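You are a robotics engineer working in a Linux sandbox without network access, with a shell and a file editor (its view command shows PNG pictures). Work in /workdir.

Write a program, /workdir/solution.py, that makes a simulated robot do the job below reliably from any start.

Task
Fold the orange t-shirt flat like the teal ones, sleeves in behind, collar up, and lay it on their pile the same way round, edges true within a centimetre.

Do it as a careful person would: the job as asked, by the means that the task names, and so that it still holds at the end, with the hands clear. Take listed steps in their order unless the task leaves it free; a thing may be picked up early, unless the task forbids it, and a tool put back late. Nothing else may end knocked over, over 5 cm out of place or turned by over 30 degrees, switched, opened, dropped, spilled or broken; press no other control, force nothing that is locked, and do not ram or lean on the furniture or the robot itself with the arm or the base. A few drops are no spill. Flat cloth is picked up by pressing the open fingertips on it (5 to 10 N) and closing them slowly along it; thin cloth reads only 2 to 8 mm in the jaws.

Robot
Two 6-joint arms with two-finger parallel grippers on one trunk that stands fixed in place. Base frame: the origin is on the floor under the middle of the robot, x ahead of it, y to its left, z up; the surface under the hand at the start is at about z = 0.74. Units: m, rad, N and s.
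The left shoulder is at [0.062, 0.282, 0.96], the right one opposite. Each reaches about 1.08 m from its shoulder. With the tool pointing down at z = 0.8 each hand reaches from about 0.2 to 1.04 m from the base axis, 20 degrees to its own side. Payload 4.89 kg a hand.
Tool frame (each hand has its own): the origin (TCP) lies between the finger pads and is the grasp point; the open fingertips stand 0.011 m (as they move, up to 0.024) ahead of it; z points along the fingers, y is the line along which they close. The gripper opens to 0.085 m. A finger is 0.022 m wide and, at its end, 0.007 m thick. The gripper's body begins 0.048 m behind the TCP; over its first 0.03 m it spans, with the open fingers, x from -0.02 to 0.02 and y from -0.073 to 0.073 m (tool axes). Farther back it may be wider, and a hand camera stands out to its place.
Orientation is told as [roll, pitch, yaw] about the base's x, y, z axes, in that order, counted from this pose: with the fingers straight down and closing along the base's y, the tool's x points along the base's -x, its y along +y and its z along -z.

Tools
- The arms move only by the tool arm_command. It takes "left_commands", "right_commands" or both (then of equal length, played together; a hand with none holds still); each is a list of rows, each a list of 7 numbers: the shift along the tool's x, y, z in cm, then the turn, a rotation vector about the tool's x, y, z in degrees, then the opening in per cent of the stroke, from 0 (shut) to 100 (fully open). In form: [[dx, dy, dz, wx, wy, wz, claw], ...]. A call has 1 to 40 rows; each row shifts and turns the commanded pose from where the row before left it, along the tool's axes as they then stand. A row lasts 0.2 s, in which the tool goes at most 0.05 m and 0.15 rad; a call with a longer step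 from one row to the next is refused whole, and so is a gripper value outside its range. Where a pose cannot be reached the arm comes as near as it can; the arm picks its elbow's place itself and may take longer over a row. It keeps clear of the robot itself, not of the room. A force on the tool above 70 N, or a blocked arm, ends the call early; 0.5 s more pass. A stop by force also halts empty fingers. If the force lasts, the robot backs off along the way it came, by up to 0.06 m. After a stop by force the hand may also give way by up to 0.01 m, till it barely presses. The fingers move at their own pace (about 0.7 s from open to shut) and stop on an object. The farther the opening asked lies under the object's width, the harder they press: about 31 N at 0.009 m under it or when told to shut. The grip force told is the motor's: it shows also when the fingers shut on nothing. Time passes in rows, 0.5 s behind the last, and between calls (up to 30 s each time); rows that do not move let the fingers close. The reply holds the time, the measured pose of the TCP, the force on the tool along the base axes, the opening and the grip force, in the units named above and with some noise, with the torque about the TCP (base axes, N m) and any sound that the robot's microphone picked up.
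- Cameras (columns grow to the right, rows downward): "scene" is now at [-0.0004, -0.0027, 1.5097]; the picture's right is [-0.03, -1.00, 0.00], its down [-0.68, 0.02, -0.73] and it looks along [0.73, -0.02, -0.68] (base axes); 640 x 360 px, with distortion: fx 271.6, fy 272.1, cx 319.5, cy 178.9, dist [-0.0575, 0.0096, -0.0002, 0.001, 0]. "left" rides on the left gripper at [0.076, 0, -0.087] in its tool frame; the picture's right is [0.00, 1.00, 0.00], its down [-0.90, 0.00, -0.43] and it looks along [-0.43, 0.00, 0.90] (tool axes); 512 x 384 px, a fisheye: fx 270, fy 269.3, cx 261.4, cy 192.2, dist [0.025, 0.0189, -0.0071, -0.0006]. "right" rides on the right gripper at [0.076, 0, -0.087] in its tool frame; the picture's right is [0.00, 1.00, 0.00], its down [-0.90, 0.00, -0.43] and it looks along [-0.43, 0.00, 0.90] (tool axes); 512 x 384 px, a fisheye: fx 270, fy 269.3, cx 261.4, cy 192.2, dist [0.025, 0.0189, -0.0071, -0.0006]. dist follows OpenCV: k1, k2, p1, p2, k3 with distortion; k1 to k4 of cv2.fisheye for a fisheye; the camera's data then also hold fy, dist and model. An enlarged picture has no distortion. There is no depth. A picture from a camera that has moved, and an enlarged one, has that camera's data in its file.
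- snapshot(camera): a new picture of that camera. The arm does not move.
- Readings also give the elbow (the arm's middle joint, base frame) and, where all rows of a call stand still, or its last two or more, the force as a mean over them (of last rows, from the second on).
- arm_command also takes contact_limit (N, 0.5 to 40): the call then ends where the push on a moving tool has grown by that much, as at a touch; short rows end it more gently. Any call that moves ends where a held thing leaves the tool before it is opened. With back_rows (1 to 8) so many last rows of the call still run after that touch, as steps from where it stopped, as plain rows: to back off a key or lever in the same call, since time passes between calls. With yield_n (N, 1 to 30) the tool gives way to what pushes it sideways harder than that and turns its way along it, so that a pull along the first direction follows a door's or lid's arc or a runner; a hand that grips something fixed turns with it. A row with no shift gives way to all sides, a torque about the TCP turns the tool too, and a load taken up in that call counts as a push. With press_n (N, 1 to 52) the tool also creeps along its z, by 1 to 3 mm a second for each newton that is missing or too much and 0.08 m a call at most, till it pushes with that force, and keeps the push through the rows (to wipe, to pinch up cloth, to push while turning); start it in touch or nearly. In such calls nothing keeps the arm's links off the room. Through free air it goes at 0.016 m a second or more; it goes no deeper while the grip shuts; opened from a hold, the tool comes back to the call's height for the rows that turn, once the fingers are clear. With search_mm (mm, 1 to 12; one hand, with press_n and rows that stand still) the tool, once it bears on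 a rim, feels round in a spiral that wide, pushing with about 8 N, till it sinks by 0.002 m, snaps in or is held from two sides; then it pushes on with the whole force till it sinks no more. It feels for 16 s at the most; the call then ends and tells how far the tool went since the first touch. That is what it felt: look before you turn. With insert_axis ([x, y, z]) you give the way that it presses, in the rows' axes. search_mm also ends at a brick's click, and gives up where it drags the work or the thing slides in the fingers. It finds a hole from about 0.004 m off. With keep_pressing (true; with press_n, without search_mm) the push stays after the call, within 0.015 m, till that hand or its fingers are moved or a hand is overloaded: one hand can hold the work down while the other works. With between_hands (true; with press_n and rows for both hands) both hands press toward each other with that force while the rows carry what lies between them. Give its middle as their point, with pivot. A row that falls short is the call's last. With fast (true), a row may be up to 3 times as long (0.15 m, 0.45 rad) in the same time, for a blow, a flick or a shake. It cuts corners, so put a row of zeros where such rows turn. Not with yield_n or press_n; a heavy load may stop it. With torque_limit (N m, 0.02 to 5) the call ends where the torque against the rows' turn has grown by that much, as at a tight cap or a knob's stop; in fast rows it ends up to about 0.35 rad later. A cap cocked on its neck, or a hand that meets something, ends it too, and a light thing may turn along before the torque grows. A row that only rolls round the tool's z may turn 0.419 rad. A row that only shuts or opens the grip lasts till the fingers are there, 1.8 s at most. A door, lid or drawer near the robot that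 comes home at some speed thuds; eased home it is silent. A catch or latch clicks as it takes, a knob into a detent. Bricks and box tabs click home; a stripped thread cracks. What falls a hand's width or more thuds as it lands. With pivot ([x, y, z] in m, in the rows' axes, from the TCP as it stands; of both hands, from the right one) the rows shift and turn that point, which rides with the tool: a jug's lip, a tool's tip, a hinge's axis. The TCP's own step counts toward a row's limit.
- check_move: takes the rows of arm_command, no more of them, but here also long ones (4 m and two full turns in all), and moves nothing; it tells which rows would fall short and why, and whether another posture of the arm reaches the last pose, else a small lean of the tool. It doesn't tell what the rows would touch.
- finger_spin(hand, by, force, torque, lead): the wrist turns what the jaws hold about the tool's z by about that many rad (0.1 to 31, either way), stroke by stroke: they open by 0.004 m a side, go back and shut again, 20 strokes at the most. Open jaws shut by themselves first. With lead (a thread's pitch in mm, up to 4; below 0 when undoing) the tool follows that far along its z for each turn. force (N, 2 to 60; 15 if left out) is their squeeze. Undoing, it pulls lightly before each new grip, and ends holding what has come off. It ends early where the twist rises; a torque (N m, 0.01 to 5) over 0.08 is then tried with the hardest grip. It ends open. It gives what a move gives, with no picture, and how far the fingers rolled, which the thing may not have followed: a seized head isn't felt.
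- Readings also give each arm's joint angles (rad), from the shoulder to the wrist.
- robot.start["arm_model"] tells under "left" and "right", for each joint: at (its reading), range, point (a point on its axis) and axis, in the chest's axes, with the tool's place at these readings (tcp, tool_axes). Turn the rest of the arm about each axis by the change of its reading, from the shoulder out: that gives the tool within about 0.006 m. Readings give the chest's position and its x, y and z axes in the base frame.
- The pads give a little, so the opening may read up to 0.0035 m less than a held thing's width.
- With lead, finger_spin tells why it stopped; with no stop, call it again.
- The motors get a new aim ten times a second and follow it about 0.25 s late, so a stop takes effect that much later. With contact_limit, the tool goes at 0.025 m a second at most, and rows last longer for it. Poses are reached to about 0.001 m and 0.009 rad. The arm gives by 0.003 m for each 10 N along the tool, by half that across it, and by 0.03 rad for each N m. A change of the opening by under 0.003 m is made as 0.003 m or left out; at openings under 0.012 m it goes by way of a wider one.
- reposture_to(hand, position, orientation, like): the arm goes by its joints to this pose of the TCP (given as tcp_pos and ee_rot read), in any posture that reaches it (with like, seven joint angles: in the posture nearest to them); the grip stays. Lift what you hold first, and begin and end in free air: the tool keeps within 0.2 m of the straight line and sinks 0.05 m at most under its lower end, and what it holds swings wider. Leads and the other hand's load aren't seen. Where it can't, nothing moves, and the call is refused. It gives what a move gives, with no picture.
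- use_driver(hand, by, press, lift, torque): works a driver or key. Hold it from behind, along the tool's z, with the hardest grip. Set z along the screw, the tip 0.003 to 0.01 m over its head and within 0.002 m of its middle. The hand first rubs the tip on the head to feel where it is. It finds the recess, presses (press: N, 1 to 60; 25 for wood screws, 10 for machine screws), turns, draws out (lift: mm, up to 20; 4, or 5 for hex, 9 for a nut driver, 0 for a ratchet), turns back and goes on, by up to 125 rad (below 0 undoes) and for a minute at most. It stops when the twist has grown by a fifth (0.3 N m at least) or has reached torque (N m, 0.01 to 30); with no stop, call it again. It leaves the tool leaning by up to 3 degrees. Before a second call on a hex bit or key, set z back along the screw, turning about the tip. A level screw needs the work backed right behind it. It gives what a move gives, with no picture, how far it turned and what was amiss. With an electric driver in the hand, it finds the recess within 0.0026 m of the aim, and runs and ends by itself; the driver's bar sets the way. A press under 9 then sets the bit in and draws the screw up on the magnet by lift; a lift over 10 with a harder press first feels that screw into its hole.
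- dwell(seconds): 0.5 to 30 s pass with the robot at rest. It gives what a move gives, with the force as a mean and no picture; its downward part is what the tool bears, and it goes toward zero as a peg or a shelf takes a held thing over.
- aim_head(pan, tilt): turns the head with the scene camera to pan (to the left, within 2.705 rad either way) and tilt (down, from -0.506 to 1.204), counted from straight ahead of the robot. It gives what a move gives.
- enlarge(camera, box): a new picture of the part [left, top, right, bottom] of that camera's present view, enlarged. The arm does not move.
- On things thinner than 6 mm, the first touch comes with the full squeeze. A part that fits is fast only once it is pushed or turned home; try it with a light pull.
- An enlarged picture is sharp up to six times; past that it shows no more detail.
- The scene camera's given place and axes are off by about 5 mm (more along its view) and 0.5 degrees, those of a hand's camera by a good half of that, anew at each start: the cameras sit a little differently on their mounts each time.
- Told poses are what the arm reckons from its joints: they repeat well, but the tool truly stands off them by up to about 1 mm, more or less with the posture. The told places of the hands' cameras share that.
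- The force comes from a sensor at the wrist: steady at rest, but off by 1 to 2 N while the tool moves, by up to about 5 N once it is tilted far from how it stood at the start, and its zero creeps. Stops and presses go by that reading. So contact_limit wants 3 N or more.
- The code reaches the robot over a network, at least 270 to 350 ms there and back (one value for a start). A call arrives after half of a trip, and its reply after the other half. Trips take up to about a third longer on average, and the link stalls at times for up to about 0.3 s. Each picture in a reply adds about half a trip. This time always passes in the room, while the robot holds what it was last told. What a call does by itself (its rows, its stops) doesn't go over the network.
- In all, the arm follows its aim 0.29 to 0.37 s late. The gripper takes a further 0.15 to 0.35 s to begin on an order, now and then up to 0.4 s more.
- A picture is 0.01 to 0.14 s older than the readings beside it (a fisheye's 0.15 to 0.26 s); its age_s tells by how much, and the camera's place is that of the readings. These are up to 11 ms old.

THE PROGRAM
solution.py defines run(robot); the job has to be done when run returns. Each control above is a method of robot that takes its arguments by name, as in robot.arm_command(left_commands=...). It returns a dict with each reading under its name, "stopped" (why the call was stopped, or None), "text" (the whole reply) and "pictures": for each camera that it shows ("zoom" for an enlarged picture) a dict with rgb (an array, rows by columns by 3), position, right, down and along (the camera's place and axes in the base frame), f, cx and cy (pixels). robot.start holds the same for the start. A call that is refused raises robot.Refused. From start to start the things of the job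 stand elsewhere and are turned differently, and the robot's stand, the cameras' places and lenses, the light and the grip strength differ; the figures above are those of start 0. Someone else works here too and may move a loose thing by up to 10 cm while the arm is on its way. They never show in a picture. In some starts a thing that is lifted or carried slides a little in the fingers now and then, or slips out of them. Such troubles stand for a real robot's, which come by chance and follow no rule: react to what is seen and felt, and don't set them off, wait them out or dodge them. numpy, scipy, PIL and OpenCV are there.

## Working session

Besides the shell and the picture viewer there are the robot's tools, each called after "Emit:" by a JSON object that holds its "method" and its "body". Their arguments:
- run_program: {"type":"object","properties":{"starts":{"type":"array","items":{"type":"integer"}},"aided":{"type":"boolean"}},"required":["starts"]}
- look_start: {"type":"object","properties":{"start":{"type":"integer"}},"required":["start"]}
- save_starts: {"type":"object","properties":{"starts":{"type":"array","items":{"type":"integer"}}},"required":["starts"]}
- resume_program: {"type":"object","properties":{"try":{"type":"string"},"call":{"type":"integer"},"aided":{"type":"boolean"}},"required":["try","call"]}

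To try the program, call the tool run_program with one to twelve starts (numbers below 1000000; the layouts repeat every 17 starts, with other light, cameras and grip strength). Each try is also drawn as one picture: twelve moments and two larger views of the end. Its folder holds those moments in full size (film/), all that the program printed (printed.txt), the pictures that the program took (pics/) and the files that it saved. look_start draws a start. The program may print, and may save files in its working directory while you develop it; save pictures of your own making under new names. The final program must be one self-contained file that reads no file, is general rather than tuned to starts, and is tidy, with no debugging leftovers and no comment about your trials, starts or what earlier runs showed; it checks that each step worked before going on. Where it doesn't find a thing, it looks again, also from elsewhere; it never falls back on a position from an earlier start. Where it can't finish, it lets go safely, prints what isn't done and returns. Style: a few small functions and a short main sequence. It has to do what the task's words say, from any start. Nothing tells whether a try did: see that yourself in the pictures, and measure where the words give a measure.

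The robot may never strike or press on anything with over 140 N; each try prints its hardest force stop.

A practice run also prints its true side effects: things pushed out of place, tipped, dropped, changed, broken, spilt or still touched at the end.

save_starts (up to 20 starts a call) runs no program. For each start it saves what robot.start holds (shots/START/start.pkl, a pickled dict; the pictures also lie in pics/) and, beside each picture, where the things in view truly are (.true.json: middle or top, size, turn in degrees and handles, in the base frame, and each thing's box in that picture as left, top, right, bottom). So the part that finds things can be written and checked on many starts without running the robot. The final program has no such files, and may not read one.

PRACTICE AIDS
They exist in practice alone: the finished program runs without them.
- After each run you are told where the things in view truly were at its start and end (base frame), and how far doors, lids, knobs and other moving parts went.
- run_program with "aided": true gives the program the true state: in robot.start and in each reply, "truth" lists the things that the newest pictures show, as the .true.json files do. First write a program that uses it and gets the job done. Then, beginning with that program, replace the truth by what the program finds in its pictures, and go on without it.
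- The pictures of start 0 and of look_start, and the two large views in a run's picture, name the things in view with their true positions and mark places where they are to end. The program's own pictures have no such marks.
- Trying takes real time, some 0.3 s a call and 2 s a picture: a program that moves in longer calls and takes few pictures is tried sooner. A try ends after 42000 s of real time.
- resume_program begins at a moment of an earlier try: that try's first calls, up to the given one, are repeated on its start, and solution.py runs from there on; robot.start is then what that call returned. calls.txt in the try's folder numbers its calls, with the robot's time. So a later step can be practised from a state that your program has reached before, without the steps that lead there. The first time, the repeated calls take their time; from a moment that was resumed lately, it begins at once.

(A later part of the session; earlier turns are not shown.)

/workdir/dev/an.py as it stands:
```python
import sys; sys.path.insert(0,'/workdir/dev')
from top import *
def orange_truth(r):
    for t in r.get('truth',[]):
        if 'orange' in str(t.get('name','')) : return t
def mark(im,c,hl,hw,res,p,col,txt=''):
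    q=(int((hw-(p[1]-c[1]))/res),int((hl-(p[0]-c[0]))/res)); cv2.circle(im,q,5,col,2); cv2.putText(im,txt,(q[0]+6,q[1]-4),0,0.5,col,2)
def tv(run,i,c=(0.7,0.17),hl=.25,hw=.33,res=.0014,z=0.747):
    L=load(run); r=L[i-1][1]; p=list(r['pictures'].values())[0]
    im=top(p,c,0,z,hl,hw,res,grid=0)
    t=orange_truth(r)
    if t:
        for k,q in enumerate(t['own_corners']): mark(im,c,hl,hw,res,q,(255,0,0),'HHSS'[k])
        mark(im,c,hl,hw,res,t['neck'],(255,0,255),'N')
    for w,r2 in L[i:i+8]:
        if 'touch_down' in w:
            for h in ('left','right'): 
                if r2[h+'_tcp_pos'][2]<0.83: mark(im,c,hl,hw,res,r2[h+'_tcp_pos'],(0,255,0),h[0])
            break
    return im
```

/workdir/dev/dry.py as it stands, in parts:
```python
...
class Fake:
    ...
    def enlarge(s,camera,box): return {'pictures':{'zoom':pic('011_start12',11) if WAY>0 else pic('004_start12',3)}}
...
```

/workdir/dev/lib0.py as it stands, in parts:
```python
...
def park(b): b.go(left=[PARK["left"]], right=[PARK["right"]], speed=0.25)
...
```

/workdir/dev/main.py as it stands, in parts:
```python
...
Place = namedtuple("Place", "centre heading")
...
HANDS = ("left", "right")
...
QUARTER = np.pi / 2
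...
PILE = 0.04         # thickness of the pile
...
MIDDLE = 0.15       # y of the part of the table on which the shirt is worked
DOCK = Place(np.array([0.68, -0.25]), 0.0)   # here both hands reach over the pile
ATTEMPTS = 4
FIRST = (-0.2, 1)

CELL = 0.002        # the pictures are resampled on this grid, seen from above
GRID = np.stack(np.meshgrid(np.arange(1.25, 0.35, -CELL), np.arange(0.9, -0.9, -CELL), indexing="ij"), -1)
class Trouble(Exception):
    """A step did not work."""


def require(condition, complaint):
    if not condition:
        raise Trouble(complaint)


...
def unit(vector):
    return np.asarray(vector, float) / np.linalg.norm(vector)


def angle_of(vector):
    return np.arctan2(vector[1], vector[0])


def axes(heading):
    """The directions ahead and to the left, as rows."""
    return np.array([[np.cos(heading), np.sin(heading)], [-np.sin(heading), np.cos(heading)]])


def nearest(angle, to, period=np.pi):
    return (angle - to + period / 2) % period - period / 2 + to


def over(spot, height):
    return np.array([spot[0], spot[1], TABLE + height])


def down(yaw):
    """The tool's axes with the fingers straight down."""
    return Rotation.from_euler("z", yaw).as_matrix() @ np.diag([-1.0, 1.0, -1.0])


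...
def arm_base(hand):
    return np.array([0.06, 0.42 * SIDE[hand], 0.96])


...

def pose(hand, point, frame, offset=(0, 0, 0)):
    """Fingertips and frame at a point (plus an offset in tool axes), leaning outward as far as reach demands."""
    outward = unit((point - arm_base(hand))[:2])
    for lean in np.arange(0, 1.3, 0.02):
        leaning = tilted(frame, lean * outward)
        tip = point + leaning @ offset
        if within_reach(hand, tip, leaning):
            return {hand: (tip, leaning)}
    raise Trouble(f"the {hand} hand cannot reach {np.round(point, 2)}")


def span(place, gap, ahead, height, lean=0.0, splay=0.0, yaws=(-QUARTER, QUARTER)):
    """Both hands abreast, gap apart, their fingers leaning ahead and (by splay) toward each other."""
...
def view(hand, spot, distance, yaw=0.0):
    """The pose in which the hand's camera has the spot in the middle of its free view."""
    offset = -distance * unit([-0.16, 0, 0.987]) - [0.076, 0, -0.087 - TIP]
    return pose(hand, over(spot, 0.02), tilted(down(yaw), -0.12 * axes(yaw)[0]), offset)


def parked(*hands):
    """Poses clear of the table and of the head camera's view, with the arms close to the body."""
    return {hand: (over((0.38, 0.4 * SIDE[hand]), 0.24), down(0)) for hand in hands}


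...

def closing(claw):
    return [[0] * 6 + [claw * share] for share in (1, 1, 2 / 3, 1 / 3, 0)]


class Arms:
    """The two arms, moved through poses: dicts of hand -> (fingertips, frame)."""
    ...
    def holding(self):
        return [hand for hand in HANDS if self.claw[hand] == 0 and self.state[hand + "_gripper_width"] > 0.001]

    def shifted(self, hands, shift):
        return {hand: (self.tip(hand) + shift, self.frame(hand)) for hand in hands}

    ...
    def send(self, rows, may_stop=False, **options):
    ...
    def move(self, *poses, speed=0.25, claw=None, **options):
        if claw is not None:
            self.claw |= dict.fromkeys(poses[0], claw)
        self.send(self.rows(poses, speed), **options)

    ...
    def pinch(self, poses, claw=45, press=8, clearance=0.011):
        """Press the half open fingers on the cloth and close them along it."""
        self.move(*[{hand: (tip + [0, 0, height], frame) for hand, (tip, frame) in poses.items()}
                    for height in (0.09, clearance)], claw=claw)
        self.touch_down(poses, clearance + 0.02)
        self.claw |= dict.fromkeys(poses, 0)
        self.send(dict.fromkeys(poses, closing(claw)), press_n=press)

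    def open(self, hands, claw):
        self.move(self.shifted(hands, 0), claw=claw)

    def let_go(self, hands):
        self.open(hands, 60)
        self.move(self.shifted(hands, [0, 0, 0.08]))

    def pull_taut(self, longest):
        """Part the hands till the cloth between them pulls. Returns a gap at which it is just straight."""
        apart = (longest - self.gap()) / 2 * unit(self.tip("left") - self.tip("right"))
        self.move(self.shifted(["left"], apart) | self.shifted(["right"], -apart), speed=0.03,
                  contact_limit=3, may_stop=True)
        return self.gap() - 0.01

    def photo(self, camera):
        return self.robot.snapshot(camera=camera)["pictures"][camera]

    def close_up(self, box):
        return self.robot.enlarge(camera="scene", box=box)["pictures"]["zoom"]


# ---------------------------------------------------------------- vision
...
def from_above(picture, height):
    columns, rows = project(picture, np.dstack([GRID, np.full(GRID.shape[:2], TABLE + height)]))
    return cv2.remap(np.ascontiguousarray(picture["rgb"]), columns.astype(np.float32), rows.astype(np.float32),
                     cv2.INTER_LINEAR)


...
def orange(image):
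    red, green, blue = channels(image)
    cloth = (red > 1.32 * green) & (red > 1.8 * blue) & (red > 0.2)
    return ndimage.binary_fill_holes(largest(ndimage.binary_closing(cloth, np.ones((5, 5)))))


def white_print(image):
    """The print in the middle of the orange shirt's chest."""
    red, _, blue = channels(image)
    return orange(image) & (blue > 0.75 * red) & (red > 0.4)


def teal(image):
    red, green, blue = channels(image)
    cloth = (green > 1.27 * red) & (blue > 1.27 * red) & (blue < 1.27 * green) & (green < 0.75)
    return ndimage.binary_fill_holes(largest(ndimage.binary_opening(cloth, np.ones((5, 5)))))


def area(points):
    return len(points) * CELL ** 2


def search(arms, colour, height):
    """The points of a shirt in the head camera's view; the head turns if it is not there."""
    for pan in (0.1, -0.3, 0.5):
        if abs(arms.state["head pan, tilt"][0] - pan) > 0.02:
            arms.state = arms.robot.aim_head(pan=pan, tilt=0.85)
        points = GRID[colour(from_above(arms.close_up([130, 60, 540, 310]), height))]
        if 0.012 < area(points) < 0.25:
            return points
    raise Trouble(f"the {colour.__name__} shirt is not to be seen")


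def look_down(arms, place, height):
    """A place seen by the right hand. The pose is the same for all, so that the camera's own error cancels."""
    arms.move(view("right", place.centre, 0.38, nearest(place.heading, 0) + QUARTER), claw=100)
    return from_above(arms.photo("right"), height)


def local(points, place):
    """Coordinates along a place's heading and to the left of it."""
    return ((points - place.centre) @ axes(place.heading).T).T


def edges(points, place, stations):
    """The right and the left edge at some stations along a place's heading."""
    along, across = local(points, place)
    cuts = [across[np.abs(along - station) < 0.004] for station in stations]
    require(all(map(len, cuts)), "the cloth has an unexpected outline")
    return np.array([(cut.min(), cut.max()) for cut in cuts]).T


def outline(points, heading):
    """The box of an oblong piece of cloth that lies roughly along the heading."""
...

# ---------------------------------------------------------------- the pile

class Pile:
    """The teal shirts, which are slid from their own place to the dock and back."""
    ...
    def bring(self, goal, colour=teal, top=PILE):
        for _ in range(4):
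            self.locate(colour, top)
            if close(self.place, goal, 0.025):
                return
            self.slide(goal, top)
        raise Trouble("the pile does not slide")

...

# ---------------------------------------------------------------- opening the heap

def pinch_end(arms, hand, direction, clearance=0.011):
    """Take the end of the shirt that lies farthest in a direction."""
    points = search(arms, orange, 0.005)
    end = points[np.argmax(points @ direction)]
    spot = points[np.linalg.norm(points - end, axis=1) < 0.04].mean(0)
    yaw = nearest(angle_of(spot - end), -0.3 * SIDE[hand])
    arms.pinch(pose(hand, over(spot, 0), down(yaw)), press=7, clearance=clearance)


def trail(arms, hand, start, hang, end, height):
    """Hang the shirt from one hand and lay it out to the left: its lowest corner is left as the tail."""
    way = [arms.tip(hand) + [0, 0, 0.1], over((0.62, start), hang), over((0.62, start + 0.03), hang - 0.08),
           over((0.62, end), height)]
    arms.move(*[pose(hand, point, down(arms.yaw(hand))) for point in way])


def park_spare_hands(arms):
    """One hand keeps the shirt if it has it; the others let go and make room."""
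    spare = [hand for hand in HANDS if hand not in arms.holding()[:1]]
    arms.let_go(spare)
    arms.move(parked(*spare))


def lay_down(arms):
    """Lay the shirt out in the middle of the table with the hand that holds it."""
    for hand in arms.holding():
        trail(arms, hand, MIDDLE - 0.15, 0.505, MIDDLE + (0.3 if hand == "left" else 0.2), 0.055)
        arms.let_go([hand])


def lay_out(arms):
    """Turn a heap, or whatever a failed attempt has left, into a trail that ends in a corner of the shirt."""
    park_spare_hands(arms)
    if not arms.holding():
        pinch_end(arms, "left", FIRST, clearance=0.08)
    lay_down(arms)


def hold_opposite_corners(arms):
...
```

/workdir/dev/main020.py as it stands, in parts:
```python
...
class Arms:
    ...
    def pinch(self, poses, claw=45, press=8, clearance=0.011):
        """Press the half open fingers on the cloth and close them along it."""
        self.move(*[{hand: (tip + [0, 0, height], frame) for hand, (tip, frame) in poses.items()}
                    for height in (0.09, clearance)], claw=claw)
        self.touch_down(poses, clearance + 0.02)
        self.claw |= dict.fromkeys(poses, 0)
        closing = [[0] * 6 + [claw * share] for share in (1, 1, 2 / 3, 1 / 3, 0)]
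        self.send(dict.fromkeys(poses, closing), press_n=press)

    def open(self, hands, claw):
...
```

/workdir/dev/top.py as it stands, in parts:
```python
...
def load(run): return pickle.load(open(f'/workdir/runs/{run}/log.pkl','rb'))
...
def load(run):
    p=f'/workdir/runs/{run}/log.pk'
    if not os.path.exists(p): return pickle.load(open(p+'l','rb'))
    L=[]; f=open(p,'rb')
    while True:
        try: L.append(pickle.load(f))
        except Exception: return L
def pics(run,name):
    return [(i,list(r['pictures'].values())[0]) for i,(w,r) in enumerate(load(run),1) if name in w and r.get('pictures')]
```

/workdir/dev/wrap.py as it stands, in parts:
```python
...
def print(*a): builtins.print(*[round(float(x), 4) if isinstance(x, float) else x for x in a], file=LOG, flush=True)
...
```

View /workdir/dev/m.png

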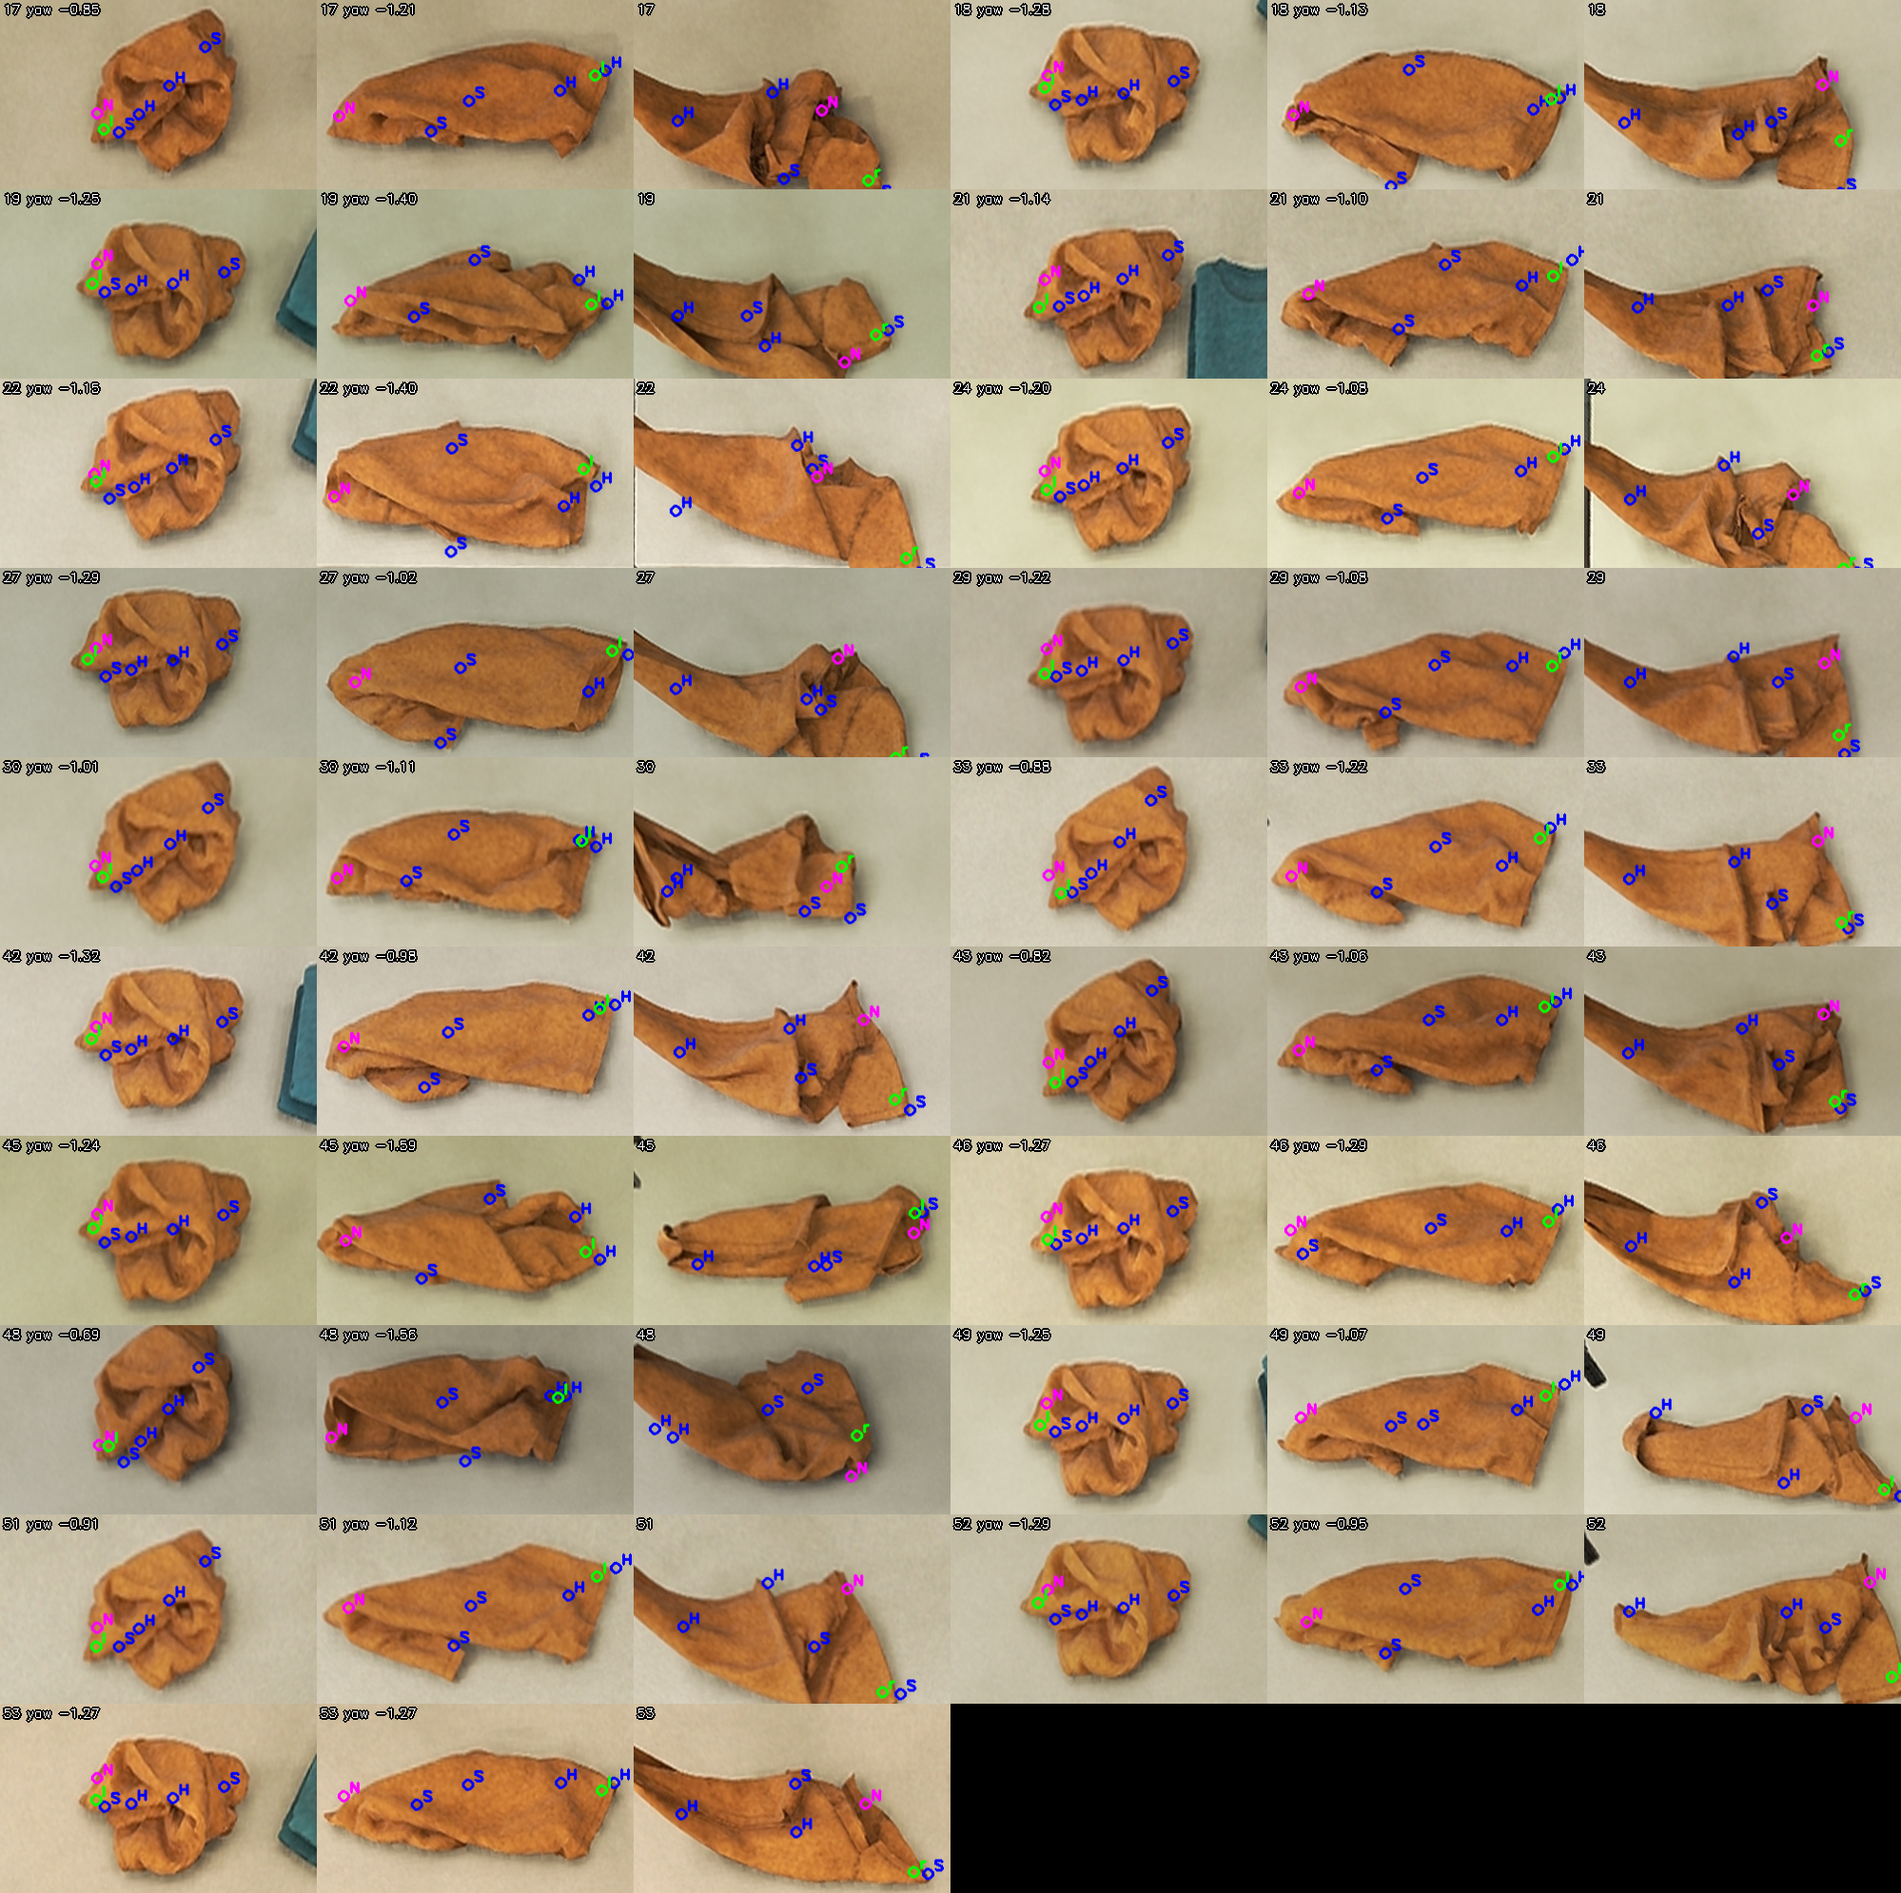

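```bash
cd /workdir; cat > dev/a8.py <<'EOF'
import sys,glob,re; sys.path.insert(0,'/workdir/dev')
from an import *
import main as S
def feat(points,side):
    tip=points[np.argmax(points@(1,0.8*side))]
    ring=points[np.abs(np.linalg.norm(points-tip,axis=1)-0.115)<0.003]; ring=ring[side*(ring-tip)[:,1]<0]
    if not len(ring): return 'none'
    sh=ring[np.argmax(ring[:,0])]
    a,c=S.local(points,S.Place(tip,S.angle_of(sh-tip))); c=-side*c
    def probe(u,v): return int(np.any((np.abs(a-u)<0.003)&(np.abs(c-v)<0.003)))
    first=lambda v: a[np.abs(c-v)<0.003].min()*1e3 if np.any(np.abs(c-v)<0.003) else 999
    topv=lambda u: c[np.abs(a-u)<0.003].min()*1e3 if np.any(np.abs(a-u)<0.003) else 999
    return f"tip {tip.round(2)} ang {side*(S.angle_of(sh-tip)+side*np.pi/2):+.2f} cuff "+' '.join(f'{first(v):4.0f}' for v in (.04,.07,.09,.105,.12,.135))+' top '+' '.join(f'{topv(u):4.0f}' for u in (.06,.17,.2,.23,.26,.28))
for R in sys.argv[1:]:
  for d in sorted(glob.glob(f'/workdir/runs/{R}_start*')):
    run=os.path.basename(d)
    try: L=load(run)
    except Exception: continue
    for i,p in pics(run,'take_shoulder'):
        if 'snap' not in L[i-1][0]: continue
        pts=S.GRID[S.orange(S.from_above(p,0.005))]; t=orange_truth(L[i-1][1])
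        for side in (1,-1):
            tip=pts[np.argmax(pts@(1,0.8*side))]
            k='?'
            if t:
                ds=[np.linalg.norm(np.array(q[:2])-tip) for q in t['own_corners']]; k='HHSS'[int(np.argmin(ds))] if min(ds)<0.035 else '-'
            print(k,run[:3],run[9:],i,side,feat(pts,side))
EOF
python3 dev/a8.py 020 022 | sort | cut -c1-150; python3 - <<'EOF'
import pickle,glob
s=pickle.load(open(glob.glob('/workdir/shots/*/start.pkl')[0],'rb'))
for h in ('left','right'): print(h,[j['range'] for j in (s['arm_model'][h]['joints'] if isinstance(s['arm_model'][h],dict) and 'joints' in s['arm_model'][h] else s['arm_model'][h])])
EOF
```

```text
- 020 17 27 -1 tip [ 0.69 -0.  ] ang +0.44 cuff  -51  -87 -108  -84  -33   13 top   14    7   12   19   28   38
- 020 18 27 -1 tip [0.71 0.03] ang +0.29 cuff  -53  -95 -105 -137 -142 -101 top    2    3   10  136  175  199
- 020 19 27 -1 tip [0.67 0.03] ang +0.55 cuff -102 -139 -142 -101  -66  -28 top    6   17   33   42   54   67
- 020 21 27 -1 tip [0.76 0.08] ang +0.35 cuff  -96 -122 -144 -160 -172  -99 top    0    4    7   19  999  999
- 020 22 27 -1 tip [0.67 0.01] ang +0.55 cuff  -59 -132 -120 -108  -93  -71 top    7   17   29   51   94  231
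- 020 22 27 1 tip [0.71 0.31] ang +0.30 cuff    8 -103 -127 -141 -135 -139 top   -7   30   50  109  129  232
- 020 24 27 -1 tip [0.69 0.01] ang +0.52 cuff  -81 -115  -73  -35   -0   31 top   -1    4    9   17   27   40
- 020 27 27 -1 tip [0.68 0.01] ang +0.43 cuff  -46  -79  -99  -64   -7   41 top    7    3    9   17   27   31
- 020 29 27 -1 tip [ 0.68 -0.02] ang +0.62 cuff  -69  -77  -32   -7   20   46 top   18    8   15   21   31   37
- 020 33 27 -1 tip [0.75 0.07] ang +0.36 cuff  -68 -143 -162 -163  -85  -35 top   -1    2    5  207  272  999
- 022 42 41 -1 tip [0.71 0.02] ang +0.54 cuff  -67  -59  -10   20   92   77 top    9   16   25   36   49   62
- 022 43 41 -1 tip [ 0.74 -0.  ] ang +0.52 cuff  -79 -121  -73  -35   -4   36 top    8   15   25   37   52   61
- 022 43 70 1 tip [0.79 0.22] ang +0.16 cuff  -49 -103 -116 -129 -139 -152 top    2    5   12   20  999  999
- 022 44 41 1 tip [0.81 0.3 ] ang -0.32 cuff    4    3    1   -0   -0    1 top   -3    6   10    5  -22  -34
- 022 45 48 -1 tip [ 0.59 -0.01] ang +0.60 cuff  -26    2   26   43   58   74 top   -3    3    5    7   11  179
- 022 45 89 -1 tip [0.72 0.04] ang +0.35 cuff  -47  -82  -97 -103  -34   18 top   -5    8   15   21   30   39
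- 022 46 108 1 tip [0.73 0.24] ang +0.29 cuff  -92 -101 -113 -200 -195 -183 top    1    4    9  999  999  999
- 022 46 41 -1 tip [0.76 0.07] ang +0.29 cuff  -65 -114 -130 -145 -151  -67 top   -0    2   10  226  999  999
- 022 47 41 -1 tip [0.75 0.02] ang +0.48 cuff  -67 -108  -61  -19   13   46 top   -9   15   25   37   53   61
- 022 47 82 1 tip [0.72 0.27] ang +0.50 cuff  -89 -117 -142 -162 -193 -194 top   -4  277  999  999  999  999
- 022 48 71 -1 tip [0.69 0.04] ang +0.26 cuff  -57   -3   72  114  147  182 top   -6   -7  -15  -24   16   75
- 022 48 71 1 tip [0.78 0.28] ang -0.46 cuff   -3   -8  -10  -11  -13  -14 top   -1  -16  -27  -30  -24  -17
- 022 49 77 -1 tip [0.69 0.03] ang +0.52 cuff  -65 -142 -133  -86  -48  -13 top   10   17   28   40   52   61
- 022 50 43 1 tip [0.73 0.24] ang +0.23 cuff  -49 -101 -112 -116 -126 -145 top    0    4   10  228  999  999
- 022 51 41 -1 tip [0.72 0.04] ang +0.52 cuff  -68 -112  -77  -38   -4   44 top    9   15   24   35   50   59
- 022 51 70 1 tip [0.73 0.3 ] ang +0.48 cuff  -65 -112 -129 -144 -151  -96 top    7   20   29   42   58   68
- 022 52 48 1 tip [0.73 0.3 ] ang +0.54 cuff  -65 -112  -95  -55  -18   11 top    8   22   31   42   57   70
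- 022 52 89 -1 tip [0.75 0.07] ang +0.24 cuff  -80 -102 -117 -129 -141  -74 top    2    1    4   13  236  999
- 022 53 41 -1 tip [0.72 0.02] ang +0.55 cuff  -76 -103  -57  -24    3   51 top    8   16   26   36   51   64
- 022 53 70 1 tip [0.72 0.24] ang +0.19 cuff  -65 -101 -120 -161 -192 -178 top    3    4    8  164  209  239
H 022 44 82 -1 tip [0.84 0.06] ang -0.07 cuff   -9  -11  -10   -9  -10   -9 top   -0    0    2    4    2    3
H 022 44 82 1 tip [0.82 0.35] ang +0.09 cuff  -10  -12  -14  -13  -14  -14 top    3    0    1    2    2    2
H 022 45 48 1 tip [0.73 0.21] ang -0.50 cuff   -4   -6   -8  -15  -12  -15 top   -4    2    4   10   13   20
H 022 48 41 1 tip [0.78 0.17] ang -0.67 cuff   -8  -11  -12  -13  -15  -16 top    1  -10  -11  -16  -34  -48
H 022 49 48 -1 tip [0.83 0.07] ang -0.10 cuff   -0    1   -0    1    1    2 top   -0    0   -1    0    1    3
H 022 49 48 1 tip [0.8  0.37] ang +0.12 cuff   -5   -5   -7   -7   -9  -11 top   -0    1    1    2    2    2
H 022 50 84 1 tip [0.73 0.21] ang -0.29 cuff  -23  -33  -40  -46  -52  -55 top   -3   27   33   40    4    1
S 020 17 27 1 tip [0.78 0.28] ang -0.12 cuff   -7    2   15   -1  -13  -23 top   -5   11   21   46   52   48
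S 020 18 27 1 tip [0.76 0.25] ang -0.11 cuff    2   -3   -0  -17  -35  -50 top   -7   14   19   24   65   79
S 020 19 27 1 tip [0.75 0.33] ang -0.09 cuff    1    2    0   15    9   -2 top   -9   -3    4   18   45   54
S 020 21 27 1 tip [0.82 0.3 ] ang -0.18 cuff    3    2   -1   35   22   12 top   -7   10   14   20   52   66
S 020 24 27 1 tip [0.8  0.28] ang -0.20 cuff   -0   -2   -2   18    2  -11 top   -6   11   19   36   56   50
S 020 27 27 1 tip [0.76 0.3 ] ang -0.12 cuff   -3   -3   -3   -1  -13  -23 top   -2    9   19   28   46   49
S 020 29 27 1 tip [0.81 0.27] ang -0.23 cuff    2    1    4   27   12   -1 top   -6    9   17   34   62   63
S 020 33 27 1 tip [0.82 0.28] ang -0.23 cuff    1   -0   -2   26   11    2 top   -4    9   15   22   54   66
S 022 42 41 1 tip [0.8  0.32] ang -0.04 cuff   -3   -5   -5   26   18    7 top   -6   12   17   28   61   70
S 022 43 41 1 tip [0.83 0.3 ] ang -0.05 cuff   -2   -2   -3   30   25   15 top   -3    7   13   28   52   63
S 022 43 70 -1 tip [ 0.82 -0.  ] ang -0.04 cuff   -3   -6   -7   16   24   13 top   -2   10   15   26   59   68
S 022 44 41 -1 tip [0.75 0.03] ang -0.03 cuff  -27  -40  -45  -48  -50  999 top   24  -26  -41  -52  -61  -34
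S 022 45 89 1 tip [0.78 0.32] ang -0.07 cuff    3    1   -2   33   25   16 top   -2    8   14   20   31   38
S 022 46 108 -1 tip [0.78 0.02] ang -0.14 cuff   -1   -2   -2   29   23   16 top   -4   10   14   28   55   59
S 022 46 41 1 tip [0.81 0.29] ang -0.12 cuff   -3   -6   -7   25   19    9 top   -6   11   19   28   62   72
S 022 47 41 1 tip [0.82 0.3 ] ang -0.04 cuff    3    2    1   36   28   19 top   -4    8   15   18   43   56
S 022 47 82 -1 tip [0.78 0.14] ang -0.42 cuff   -1   -2   -1   33   21   11 top   -6   13   22   55   92  111
S 022 48 41 -1 tip [ 0.64 -0.11] ang +0.21 cuff  -11  -15  -17  -18  -16   -6 top    5  -25  -32  -43  -61  -72
S 022 49 77 1 tip [0.77 0.34] ang -0.05 cuff    2    4    1   22   27   13 top   -3    7   13   14   48   57
S 022 50 43 -1 tip [0.77 0.02] ang -0.12 cuff   -3   -4   -6   29   23   13 top   -3    7   12   29   57   67
S 022 50 84 -1 tip [ 0.64 -0.1 ] ang -0.03 cuff    3   12    9   10   10   13 top  -14  -48  -65  -78  -89  -96
S 022 51 41 1 tip [0.8  0.34] ang -0.07 cuff   -1   -1   -6   23   25   14 top   -2   10   14   32   54   60
S 022 51 70 -1 tip [ 0.8 -0. ] ang +0.02 cuff   -3   -3   -6   26   16    8 top   -5   11   15   24   54   65
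S 022 52 48 -1 tip [ 0.81 -0.  ] ang -0.05 cuff   -4   -4   -5   22   23   13 top   -3   11   15   22   52   63
S 022 52 89 1 tip [0.79 0.3 ] ang -0.14 cuff    2    0   -2   29   29   20 top   -3   10   14   16   44   53
S 022 53 41 1 tip [0.81 0.33] ang -0.07 cuff   -1   -5   -6   19   25   14 top   -2    8   12   16   52   62
S 022 53 70 -1 tip [0.75 0.03] ang -0.05 cuff   -2   -6   -3    5   -6  -21 top   -3   11   15   32   57   65Traceback (most recent call last):
  File "<stdin>", line 3, in <module>
TypeError: string indices must be integers, not 'str'
```

```bash
cd /workdir; cp dev/main.py dev/main022.py; python3 - <<'EOF'
s=open('dev/main.py').read()
def rep(a,b):
    global s
    assert s.count(a)==1,(s.count(a),a)
    s=s.replace(a,b)
rep('''ATTEMPTS = 4
FIRST = (-0.2, 1)
''','''GRIP_YAW = {"left": -1.2, "right": 1.2}      # the pinched pleat then runs along a trail
ROUNDS = 6          # of opening the shirt, in each attempt
ATTEMPTS = 3
''')
rep('''    """A step did not work."""


def require(condition, complaint):
    if not condition:
        raise Trouble(complaint)
''','''    """A step did not work. If it is known, corner is the direction of the hem corner to go on with."""

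    def __init__(self, complaint, corner=None):
        super().__init__(complaint)
        self.corner = corner


def require(condition, complaint, corner=None):
    if not condition:
        raise Trouble(complaint, corner)
''')
rep('''def pose(hand, point, frame, offset=(0, 0, 0)):
    """Fingertips and frame at a point (plus an offset in tool axes), leaning outward as far as reach demands."""
    outward = unit((point - arm_base(hand))[:2])
''','''def pose(hand, point, frame, offset=(0, 0, 0), outward=None):
    """Fingertips and frame at a point (plus an offset in tool axes), leaning outward as far as reach demands."""
    outward = unit((point - arm_base(hand))[:2]) if outward is None else outward
''')
rep('''def closing(claw):
    return [[0] * 6 + [claw * share] for share in (1, 1, 2 / 3, 1 / 3, 0)]


''','')
rep('''        self.send(dict.fromkeys(poses, closing(claw)), press_n=press)
''','''        closing = [[0] * 6 + [claw * share] for share in (1, 1, 2 / 3, 1 / 3, 0)]
        self.send(dict.fromkeys(poses, closing), press_n=press)
''')
rep('''    def pull_taut(self, longest):''','''    def park(self, *hands):
        away = [hand for hand, (tip, _) in parked(*hands).items() if np.linalg.norm(self.tip(hand) - tip) > 0.01]
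        if away:
            self.let_go(away)
            self.move(parked(*away))

    def pull_taut(self, longest):''')
rep('''
    def close_up(self, box):
        return self.robot.enlarge(camera="scene", box=box)["pictures"]["zoom"]
''','')
rep('''        points = GRID[colour(from_above(arms.close_up([130, 60, 540, 310]), height))]
''','''        picture = arms.robot.enlarge(camera="scene", box=[130, 60, 540, 310])["pictures"]["zoom"]
        points = GRID[colour(from_above(picture, height))]
''')
rep('''# ---------------------------------------------------------------- the pile
''','''def free_shoulder(points, side):
    """The shoulder of a sleeve that lies spread out far left (side 1) or far right (-1), heading over its edge."""
    tip = points[np.argmax(points @ (1, 0.8 * side))]
    ring = points[(np.abs(np.linalg.norm(points - tip, axis=1) - 0.115) < 0.003) & (side * (points - tip)[:, 1] < 0)]
    if not len(ring):
        return None
    shoulder = ring[np.argmax(ring[:, 0])]
    heading = angle_of(shoulder - tip) + side * QUARTER
    offsets = local(points, Place(tip, heading)).T * (-1, -side)
    inside_cuff, outside_cuff, before_collar, over_collar = (
        np.abs(offsets - probe).max(1).min() < CELL
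        for probe in ((0.07, 0.015), (0.07, -0.015), (0.028, 0.17), (0.022, 0.26)))
    return Place(shoulder, heading) if inside_cuff and before_collar and not (outside_cuff or over_collar) else None


# ---------------------------------------------------------------- the pile
''')
a=s.index('# ---------------------------------------------------------------- opening the heap')
s=s[:a]+'''# ---------------------------------------------------------------- opening the heap

def pinch_end(arms, hand, direction, clearance=0.011):
    """Take the end of the shirt that lies farthest in a direction."""
    points = search(arms, orange, 0.005)
    end = points[np.argmax(points @ direction)]
    spot = points[np.linalg.norm(points - end, axis=1) < 0.04].mean(0)
    yaw = nearest(angle_of(spot - end), GRIP_YAW[hand])
    arms.pinch(pose(hand, over(spot, 0), down(yaw)), press=7, clearance=clearance)


def trail(arms, hand, start, hang, end, height):
    """Hang the shirt from one hand and lay it out to the left: its lowest corner is left as the tail."""
    way = ((start, hang), (start + 0.03, hang - 0.08), (end, height))
    arms.move(pose(hand, arms.tip(hand) + [0, 0, 0.1], down(arms.yaw(hand))),
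              *[pose(hand, over((0.62, y), z), down(GRIP_YAW[hand])) for y, z in way])


def lay_down(arms):
    """Lay the shirt out in the middle of the table if a hand holds it, and park both hands."""
    for hand in arms.holding()[:1]:
        arms.park(*set(HANDS) - {hand})
        trail(arms, hand, MIDDLE - 0.15, 0.505, MIDDLE + (0.3 if hand == "left" else 0.2), 0.055)
    arms.park(*HANDS)


def lay_out(arms):
    """Turn a heap, or whatever a failed step has left, into a trail. Returns the direction of its tail."""
    if not arms.holding():
        arms.park(*HANDS)
        pinch_end(arms, "left", (-0.2, 1), clearance=0.08)
    lay_down(arms)
    return 0, -1


def take_corner(arms, direction):
    """Put a corner into the left hand. With no direction known it keeps its hold, or takes the tail of a new trail."""
    if direction or "left" not in arms.holding():
        direction = direction or lay_out(arms)
        arms.park(*HANDS)
        pinch_end(arms, "left", direction)
    arms.park("right")


def spread_diagonally(arms):
    """Take the corner opposite the held one, pull the shirt taut, and lay it out beyond the hands."""
    trail(arms, "left", MIDDLE - 0.23, 0.635, MIDDLE + 0.35, 0.135)
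    pinch_end(arms, "right", (-0.25, -1))
    place, yaws = Place(np.array([0, MIDDLE - 0.03]), 0), [arms.yaw(hand) for hand in HANDS]
    arms.move(span(place, min(arms.gap(), 0.39), 0.62, 0.435, yaws=yaws))
    gap = arms.pull_taut(0.5)
    arms.move(span(place, gap, 0.88, 0.33, yaws=yaws), span(place, gap, 0.53, 0.035, yaws=yaws))


def take_shoulder(arms):
    """The left hand should now hold a hem corner. The right trades its sleeve for the shoulder above that corner."""
    arms.let_go(["right"])
    arms.claw["right"] = 100
    arms.move(view("right", (0.7, MIDDLE), 0.36) | arms.shifted(["left"], [-0.05, 0, 0.02]))
    points = GRID[orange(from_above(arms.photo("right"), 0.005))]
    require(area(points) > 0.01, "the shirt does not lie open", corner=(1, 0.3))
    require(not free_shoulder(points, -1), "the hem corner was in the right hand", corner=(-0.3, -1))
    shoulder = free_shoulder(points, 1)
    require(shoulder, "the hands did not hold a hem corner and the opposite sleeve", corner=(1, 0.3))
    outward = axes(shoulder.heading)[0]     # leaning this way keeps both fingertips on the cloth
    arms.pinch(pose("right", over(shoulder.centre - 0.014 * outward, 0), down(shoulder.heading), outward=outward),
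               press=7)


def lay_flat(arms):
    """Hang the shirt by one side and lay it down away from the robot."""
    place, yaws = Place(np.array([0.74, MIDDLE]), 0), [-QUARTER] * 2
    arms.move(arms.shifted(HANDS, [0, 0, 0.08]), span(place, 0.29, -0.12, 0.458, yaws=yaws))
    gap = arms.pull_taut(0.38)
    stages = ((-0.2, 0.428), (-0.18, 0.378), (-0.01, 0.198), (0.15, 0.058), (0.19, 0.013))
    arms.move(*[span(place, gap, *stage, yaws=yaws) for stage in stages], speed=0.2)
    arms.let_go(HANDS)


def fold_line(arms):
    """The hem end and the shoulder end of the near fold line, if the shirt lies flat and face up."""
    arms.move(view("left", (0.74, MIDDLE), 0.5) | parked("right"), claw=100)
    image = from_above(arms.photo("left"), 0.005)
    shirt, chest = GRID[orange(image)], GRID[white_print(image)]
    require(area(chest) > 0.003, "the shirt lies face down", corner=(-0.5, 1))
    place, stations = Place(chest.mean(0), -QUARTER), np.linspace(-0.23, -0.08, 12)
    for _ in range(2):
        near_seam = edges(shirt, place, stations)[0]
        place = Place(place.centre, place.heading + np.arctan(np.polyfit(stations, near_seam, 1)[0]))
    half_widths = np.abs(edges(shirt, place, stations)).mean(1)
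    along, across = local(shirt, place)
    print("flat", place, half_widths, across.min(), area(chest))
    require(np.all(np.abs(half_widths - 0.15) < 0.025) and across.min() < -0.2, "the shirt does not lie flat",
            corner=(0.5, 1))
    line = along[np.abs(across + 0.08) < 0.005]
    require(abs(np.ptp(line) - 0.405) < 0.03, "the shirt does not lie at full length", corner=(0.5, 1))
    return place.centre + np.array([(line.min() + 0.012, -0.08), (line.max() - 0.014, -0.08)]) @ axes(place.heading)


def open_shirt(arms, corner):
    """Go from corner to corner till the shirt lies flat, face up, collar to the right. Returns its fold line."""
    for _ in range(ROUNDS):
        try:
            take_corner(arms, corner)
            spread_diagonally(arms)
            take_shoulder(arms)
            lay_flat(arms)
            return fold_line(arms)
        except Trouble as trouble:
            print(f"open_shirt: {trouble}")
            corner = trouble.corner
    raise Trouble("the shirt does not come open")


# ---------------------------------------------------------------- folding

def fold_sides(arms, hem, shoulder):
    """Lift the shirt by one fold line, so that this side falls behind, and lay it down over its other side."""
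    line, gap = Place((hem + shoulder) / 2, angle_of(hem - shoulder) - QUARTER), np.linalg.norm(hem - shoulder)
    arms.pinch(span(line, gap, 0, 0), press=9)
    arms.move(*[span(line, gap, *stage) for stage in ((0, 0.06), (0.02, 0.25), (0.02, 0.39))])
    gap = arms.pull_taut(gap + 0.05)
    place = Place(np.array([0.705, MIDDLE + 0.04]), np.pi / 4)
    arms.move(span(place, gap, -0.1, 0.36))
    stages = ((-0.08, 0.331), (0.085, 0.166), (0.016, 0.129, 0.15), (-0.046, 0.061, 0.35), (-0.086, 0.014, 0.5))
    arms.move(*[span(place, gap, *stage) for stage in stages], speed=0.15)
    arms.open(HANDS, 20)
    arms.move(span(place, gap, -0.121, 0.035, 0.5), span(place, gap, -0.138, 0.12, 0.5), speed=0.2)
    return Place(place.centre, place.heading - QUARTER)


def measure_strip(arms, place):
    arms.move(parked("left"))
    image = look_down(arms, place, 0.012)
    strip, chest = outline(GRID[orange(image)], place.heading), GRID[white_print(image)]
    print("strip", local(chest, strip).mean(1), area(chest), strip)
    require(abs(strip.length - 0.425) < 0.025 and np.all(np.abs(strip.width - 0.168) < 0.025)
            and area(chest) > 0.004 and abs(local(chest, strip)[1].mean()) < 0.015, "the sides are not folded neatly")
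    return strip


def fold_onto_pile(arms, strip, pile):
    """Lift the strip across its middle and lay it, collar half on top, from the pile's far edge to its near edge."""
    fold = Place(strip.centre + (strip.length / 2 - 0.225) * axes(strip.heading)[0], strip.heading)
    goal = Place(pile.centre - 0.003 * axes(pile.heading)[1], pile.heading + 0.015)     # the sides spread unevenly

    def hands(place, ahead, height, lean=0.0, gap=0.075):
        return span(place, gap, ahead, height, lean, splay=0.28)

    arms.move(hands(fold, 0, 0.16, gap=0.24), claw=60)
    arms.pinch(hands(fold, 0, 0, gap=0.07), claw=60, press=9)
    arms.move(*[hands(fold, *stage) for stage in ((0.01, 0.02), (0.11, 0.11), (0.16, 0.19), (0.16, 0.29))], speed=0.2)
    start, end = fold.centre + 0.16 * axes(fold.heading)[0], goal.centre + 0.125 * axes(goal.heading)[0]
    places = [Place(start + share * (end - start), fold.heading + share * (goal.heading - fold.heading))
              for share in (1 / 3, 2 / 3, 1)]
    arms.move(*[hands(place, 0, 0.29) for place in places], speed=0.15)
    stages = ((0.12, 0.225, 0), (0.01, 0.112, 0.35), (-0.095, 0.018, 0.65))
    arms.move(*[hands(goal, ahead, PILE + height, lean) for ahead, height, lean in stages], speed=0.15)
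    arms.open(HANDS, 22)
    arms.move(hands(goal, -0.135, PILE + 0.04, 0.65), hands(goal, -0.16, PILE + 0.12, 0.65, gap=0.2), speed=0.2)


def check_on_pile(arms, pile):
    """The folded shirt has to hide the pile, with its edges on the pile's and its print in the middle."""
    arms.move(parked("left"))
    image = look_down(arms, pile, PILE + 0.02)
    shirt, chest = GRID[orange(image)], GRID[white_print(image)]
    bare = GRID[teal(image) & (np.linalg.norm(GRID - pile.centre, axis=2) < 0.25)]
    require(area(chest) > 0.004 and area(bare) < 0.003, "the shirt does not cover the pile face up")
    along, across = local(shirt, pile)
    right, left = edges(shirt, pile, np.linspace(-0.08, 0.065, 12))
    half_length, half_width = pile.length / 2 + 0.004, pile.width.mean() / 2 + 0.004
    misses = np.r_[-along.min() - half_length, along.max() - half_length,
                   -right.mean() - half_width, left.mean() - half_width]
    print("packet", misses, right, left, local(chest, pile).mean(1), area(chest))
    require(np.abs(misses).max() < 0.011 and np.abs(across).max() < half_width + 0.02
            and abs(local(chest, pile)[1].mean()) < 0.015, "the shirt's edges are not true to the pile's")


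# ---------------------------------------------------------------- the job

def fold_and_stack(arms, pile):
    tail = lay_out(arms)
    pile.bring(DOCK)
    hem, shoulder = open_shirt(arms, tail)
    strip = measure_strip(arms, fold_sides(arms, hem, shoulder))
    pile.bring(DOCK)
    fold_onto_pile(arms, strip, pile.place)
    check_on_pile(arms, pile.place)


def succeeds(step, *arguments, tries=2):
    for _ in range(tries):
        try:
            step(*arguments)
            return True
        except Trouble as trouble:
            print(f"{step.__name__}: {trouble}")
    return False


def run(robot):
    arms = Arms(robot)
    pile = Pile(arms)
    if not succeeds(fold_and_stack, arms, pile, tries=ATTEMPTS):
        print("Not done: the orange shirt does not lie neatly folded on the pile.")
        succeeds(lay_down, arms)
    if not succeeds(pile.put_back):
        print("Not done: the pile is not back in its place.")
    succeeds(arms.park, *HANDS)
'''
open('dev/main.py','w').write(s)
EOF
cat > dev/a8.py <<'EOF'
import sys,glob,re; sys.path.insert(0,'/workdir/dev')
from an import *
import main as S
for R in sys.argv[1:]:
  for d in sorted(glob.glob(f'/workdir/runs/{R}_start*')):
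    run=os.path.basename(d); L=load(run)
    for i,p in pics(run,'take_shoulder'):
        if 'snap' not in L[i-1][0]: continue
        pts=S.GRID[S.orange(S.from_above(p,0.005))]
        a,b=S.free_shoulder(pts,1),S.free_shoulder(pts,-1)
        lean=''
        if a:
            c=a.centre+((-0.04,-0.03) if R=='022' else 0); o=S.axes(a.heading)[0]
            f=S.pose('right',S.over(c-0.014*o,0),S.down(a.heading),outward=o)['right'][1]; lean=f'{c.round(3)} {a.heading:.2f} lean {np.arccos(-f[2,2]):.2f}'
        print(run,i,bool(a),bool(b),lean)
EOF
python3 dev/a8.py 020 022; python3 - <<'EOF'
import pickle,glob
s=pickle.load(open(glob.glob('/workdir/shots/*/start.pkl')[0],'rb'))
print(str(s['arm_model']['right'])[:1200])
EOF
```

```text
020_start17 27 True False [0.764 0.166] -0.12 lean 0.02
020_start18 27 True False [0.744 0.142] -0.11 lean 0.00
020_start19 27 True False [0.742 0.214] -0.09 lean 0.12
020_start21 27 True False [0.802 0.192] -0.18 lean 0.32
020_start22 27 False False 
020_start24 27 True False [0.774 0.168] -0.20 lean 0.08
020_start27 27 True False [0.75  0.184] -0.12 lean 0.04
020_start29 27 True False [0.788 0.156] -0.23 lean 0.10
020_start33 27 True False [0.792 0.17 ] -0.23 lean 0.20
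022_start42 41 True False [0.752 0.182] -0.04 lean 0.02
022_start43 41 True False [0.78  0.158] -0.05 lean 0.06
022_start43 70 False True 
022_start44 41 False False 
022_start44 82 False False 
022_start45 48 False False 
022_start45 89 True False [0.734 0.174] -0.07 lean 0.00
022_start46 41 True False [0.758 0.148] -0.12 lean 0.00
022_start46 108 False True 
022_start47 41 True False [0.778 0.162] -0.04 lean 0.06
022_start47 82 False True 
022_start48 41 False False 
022_start48 71 False False 
022_start49 48 False False 
022_start49 77 True False [0.722 0.198] -0.05 lean 0.00
022_start50 43 False True 
022_start50 84 False False 
022_start51 41 True False [0.756 0.194] -0.07 lean 0.10
022_start51 70 False True 
022_start52 48 False True 
022_start52 89 True False [0.734 0.154] -0.14 lean 0.00
022_start53 41 True False [0.766 0.184] -0.07 lean 0.10
022_start53 70 False True 
{'at': [0.18658, 0.03089, 0.0, 1.72177, 1.75283, 1.56992, 0.1864], 'range': [[-2.96706, 2.96706], [-1.65806, 1.95477], [0.0, 0.0], [0.03491, 2.86234], [-1.15192, 4.76475], [-2.96706, 2.96706], [-3.05433, 3.05433]], 'point': [[0.06, -0.42, 0.0], [0.0344, -0.2844, 0.0], [0.0344, -0.2844, 0.0], [0.0716, -0.4107, 0.4248], [0.4505, -0.3392, 0.3539], [0.4269, -0.2144, 0.3539], [0.5252, -0.1958, 0.2539]], 'axis': [[0.0, 0.0, 1.0], [-0.1854, 0.9827, 0.0], [0.0, 0.0, 0.0], [-0.1854, 0.9827, 0.0], [0.1854, -0.9827, 0.0], [-0.9827, -0.1854, -0.0002], [0.0, 0.0009, -1.0]], 'slides': [False, False, False, False, False, False, False], 'tcp': [0.5252, -0.1956, 0.1119], 'tool_axes': [[-1.0, -0.0001, 0.0], [-0.0001, 1.0, 0.0009], [0.0, 0.0009, -1.0]]}
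```

```bash
cd /workdir; python3 - <<'EOF'
import sys; sys.path.insert(0,'dev')
from an import *
L=load('022_start42')
for i in (8,9,28,29,33,34,36,58,68):
    r=L[i-1][1]; print(i,[(round(r[h+'_ee_rot'][2],2),r[h+'_joint angles'][0],r[h+'_joint angles'][6]) for h in ('left','right')])
EOF
```

```text
8 [(-1.32, 0.328, -0.997), (0.0, -0.372, -0.37)]
9 [(-1.32, -0.29, -1.614), (0.0, -0.372, -0.372)]
28 [(-0.98, 0.34, -0.639), (0.0, -0.363, -0.365)]
29 [(-0.98, -0.386, -1.363), (0.0, -0.363, -0.365)]
33 [(-0.98, -0.384, -1.36), (1.42, 0.663, -0.761)]
34 [(-0.98, -0.108, -1.086), (1.42, 0.384, -1.04)]
36 [(-0.97, -0.204, -1.182), (1.43, 0.349, -1.075)]
58 [(-0.78, 0.068, -0.712), (2.36, 0.34, -2.019)]
68 [(-2.34, 0.035, -2.323), (0.8, 0.593, -0.197)]
```

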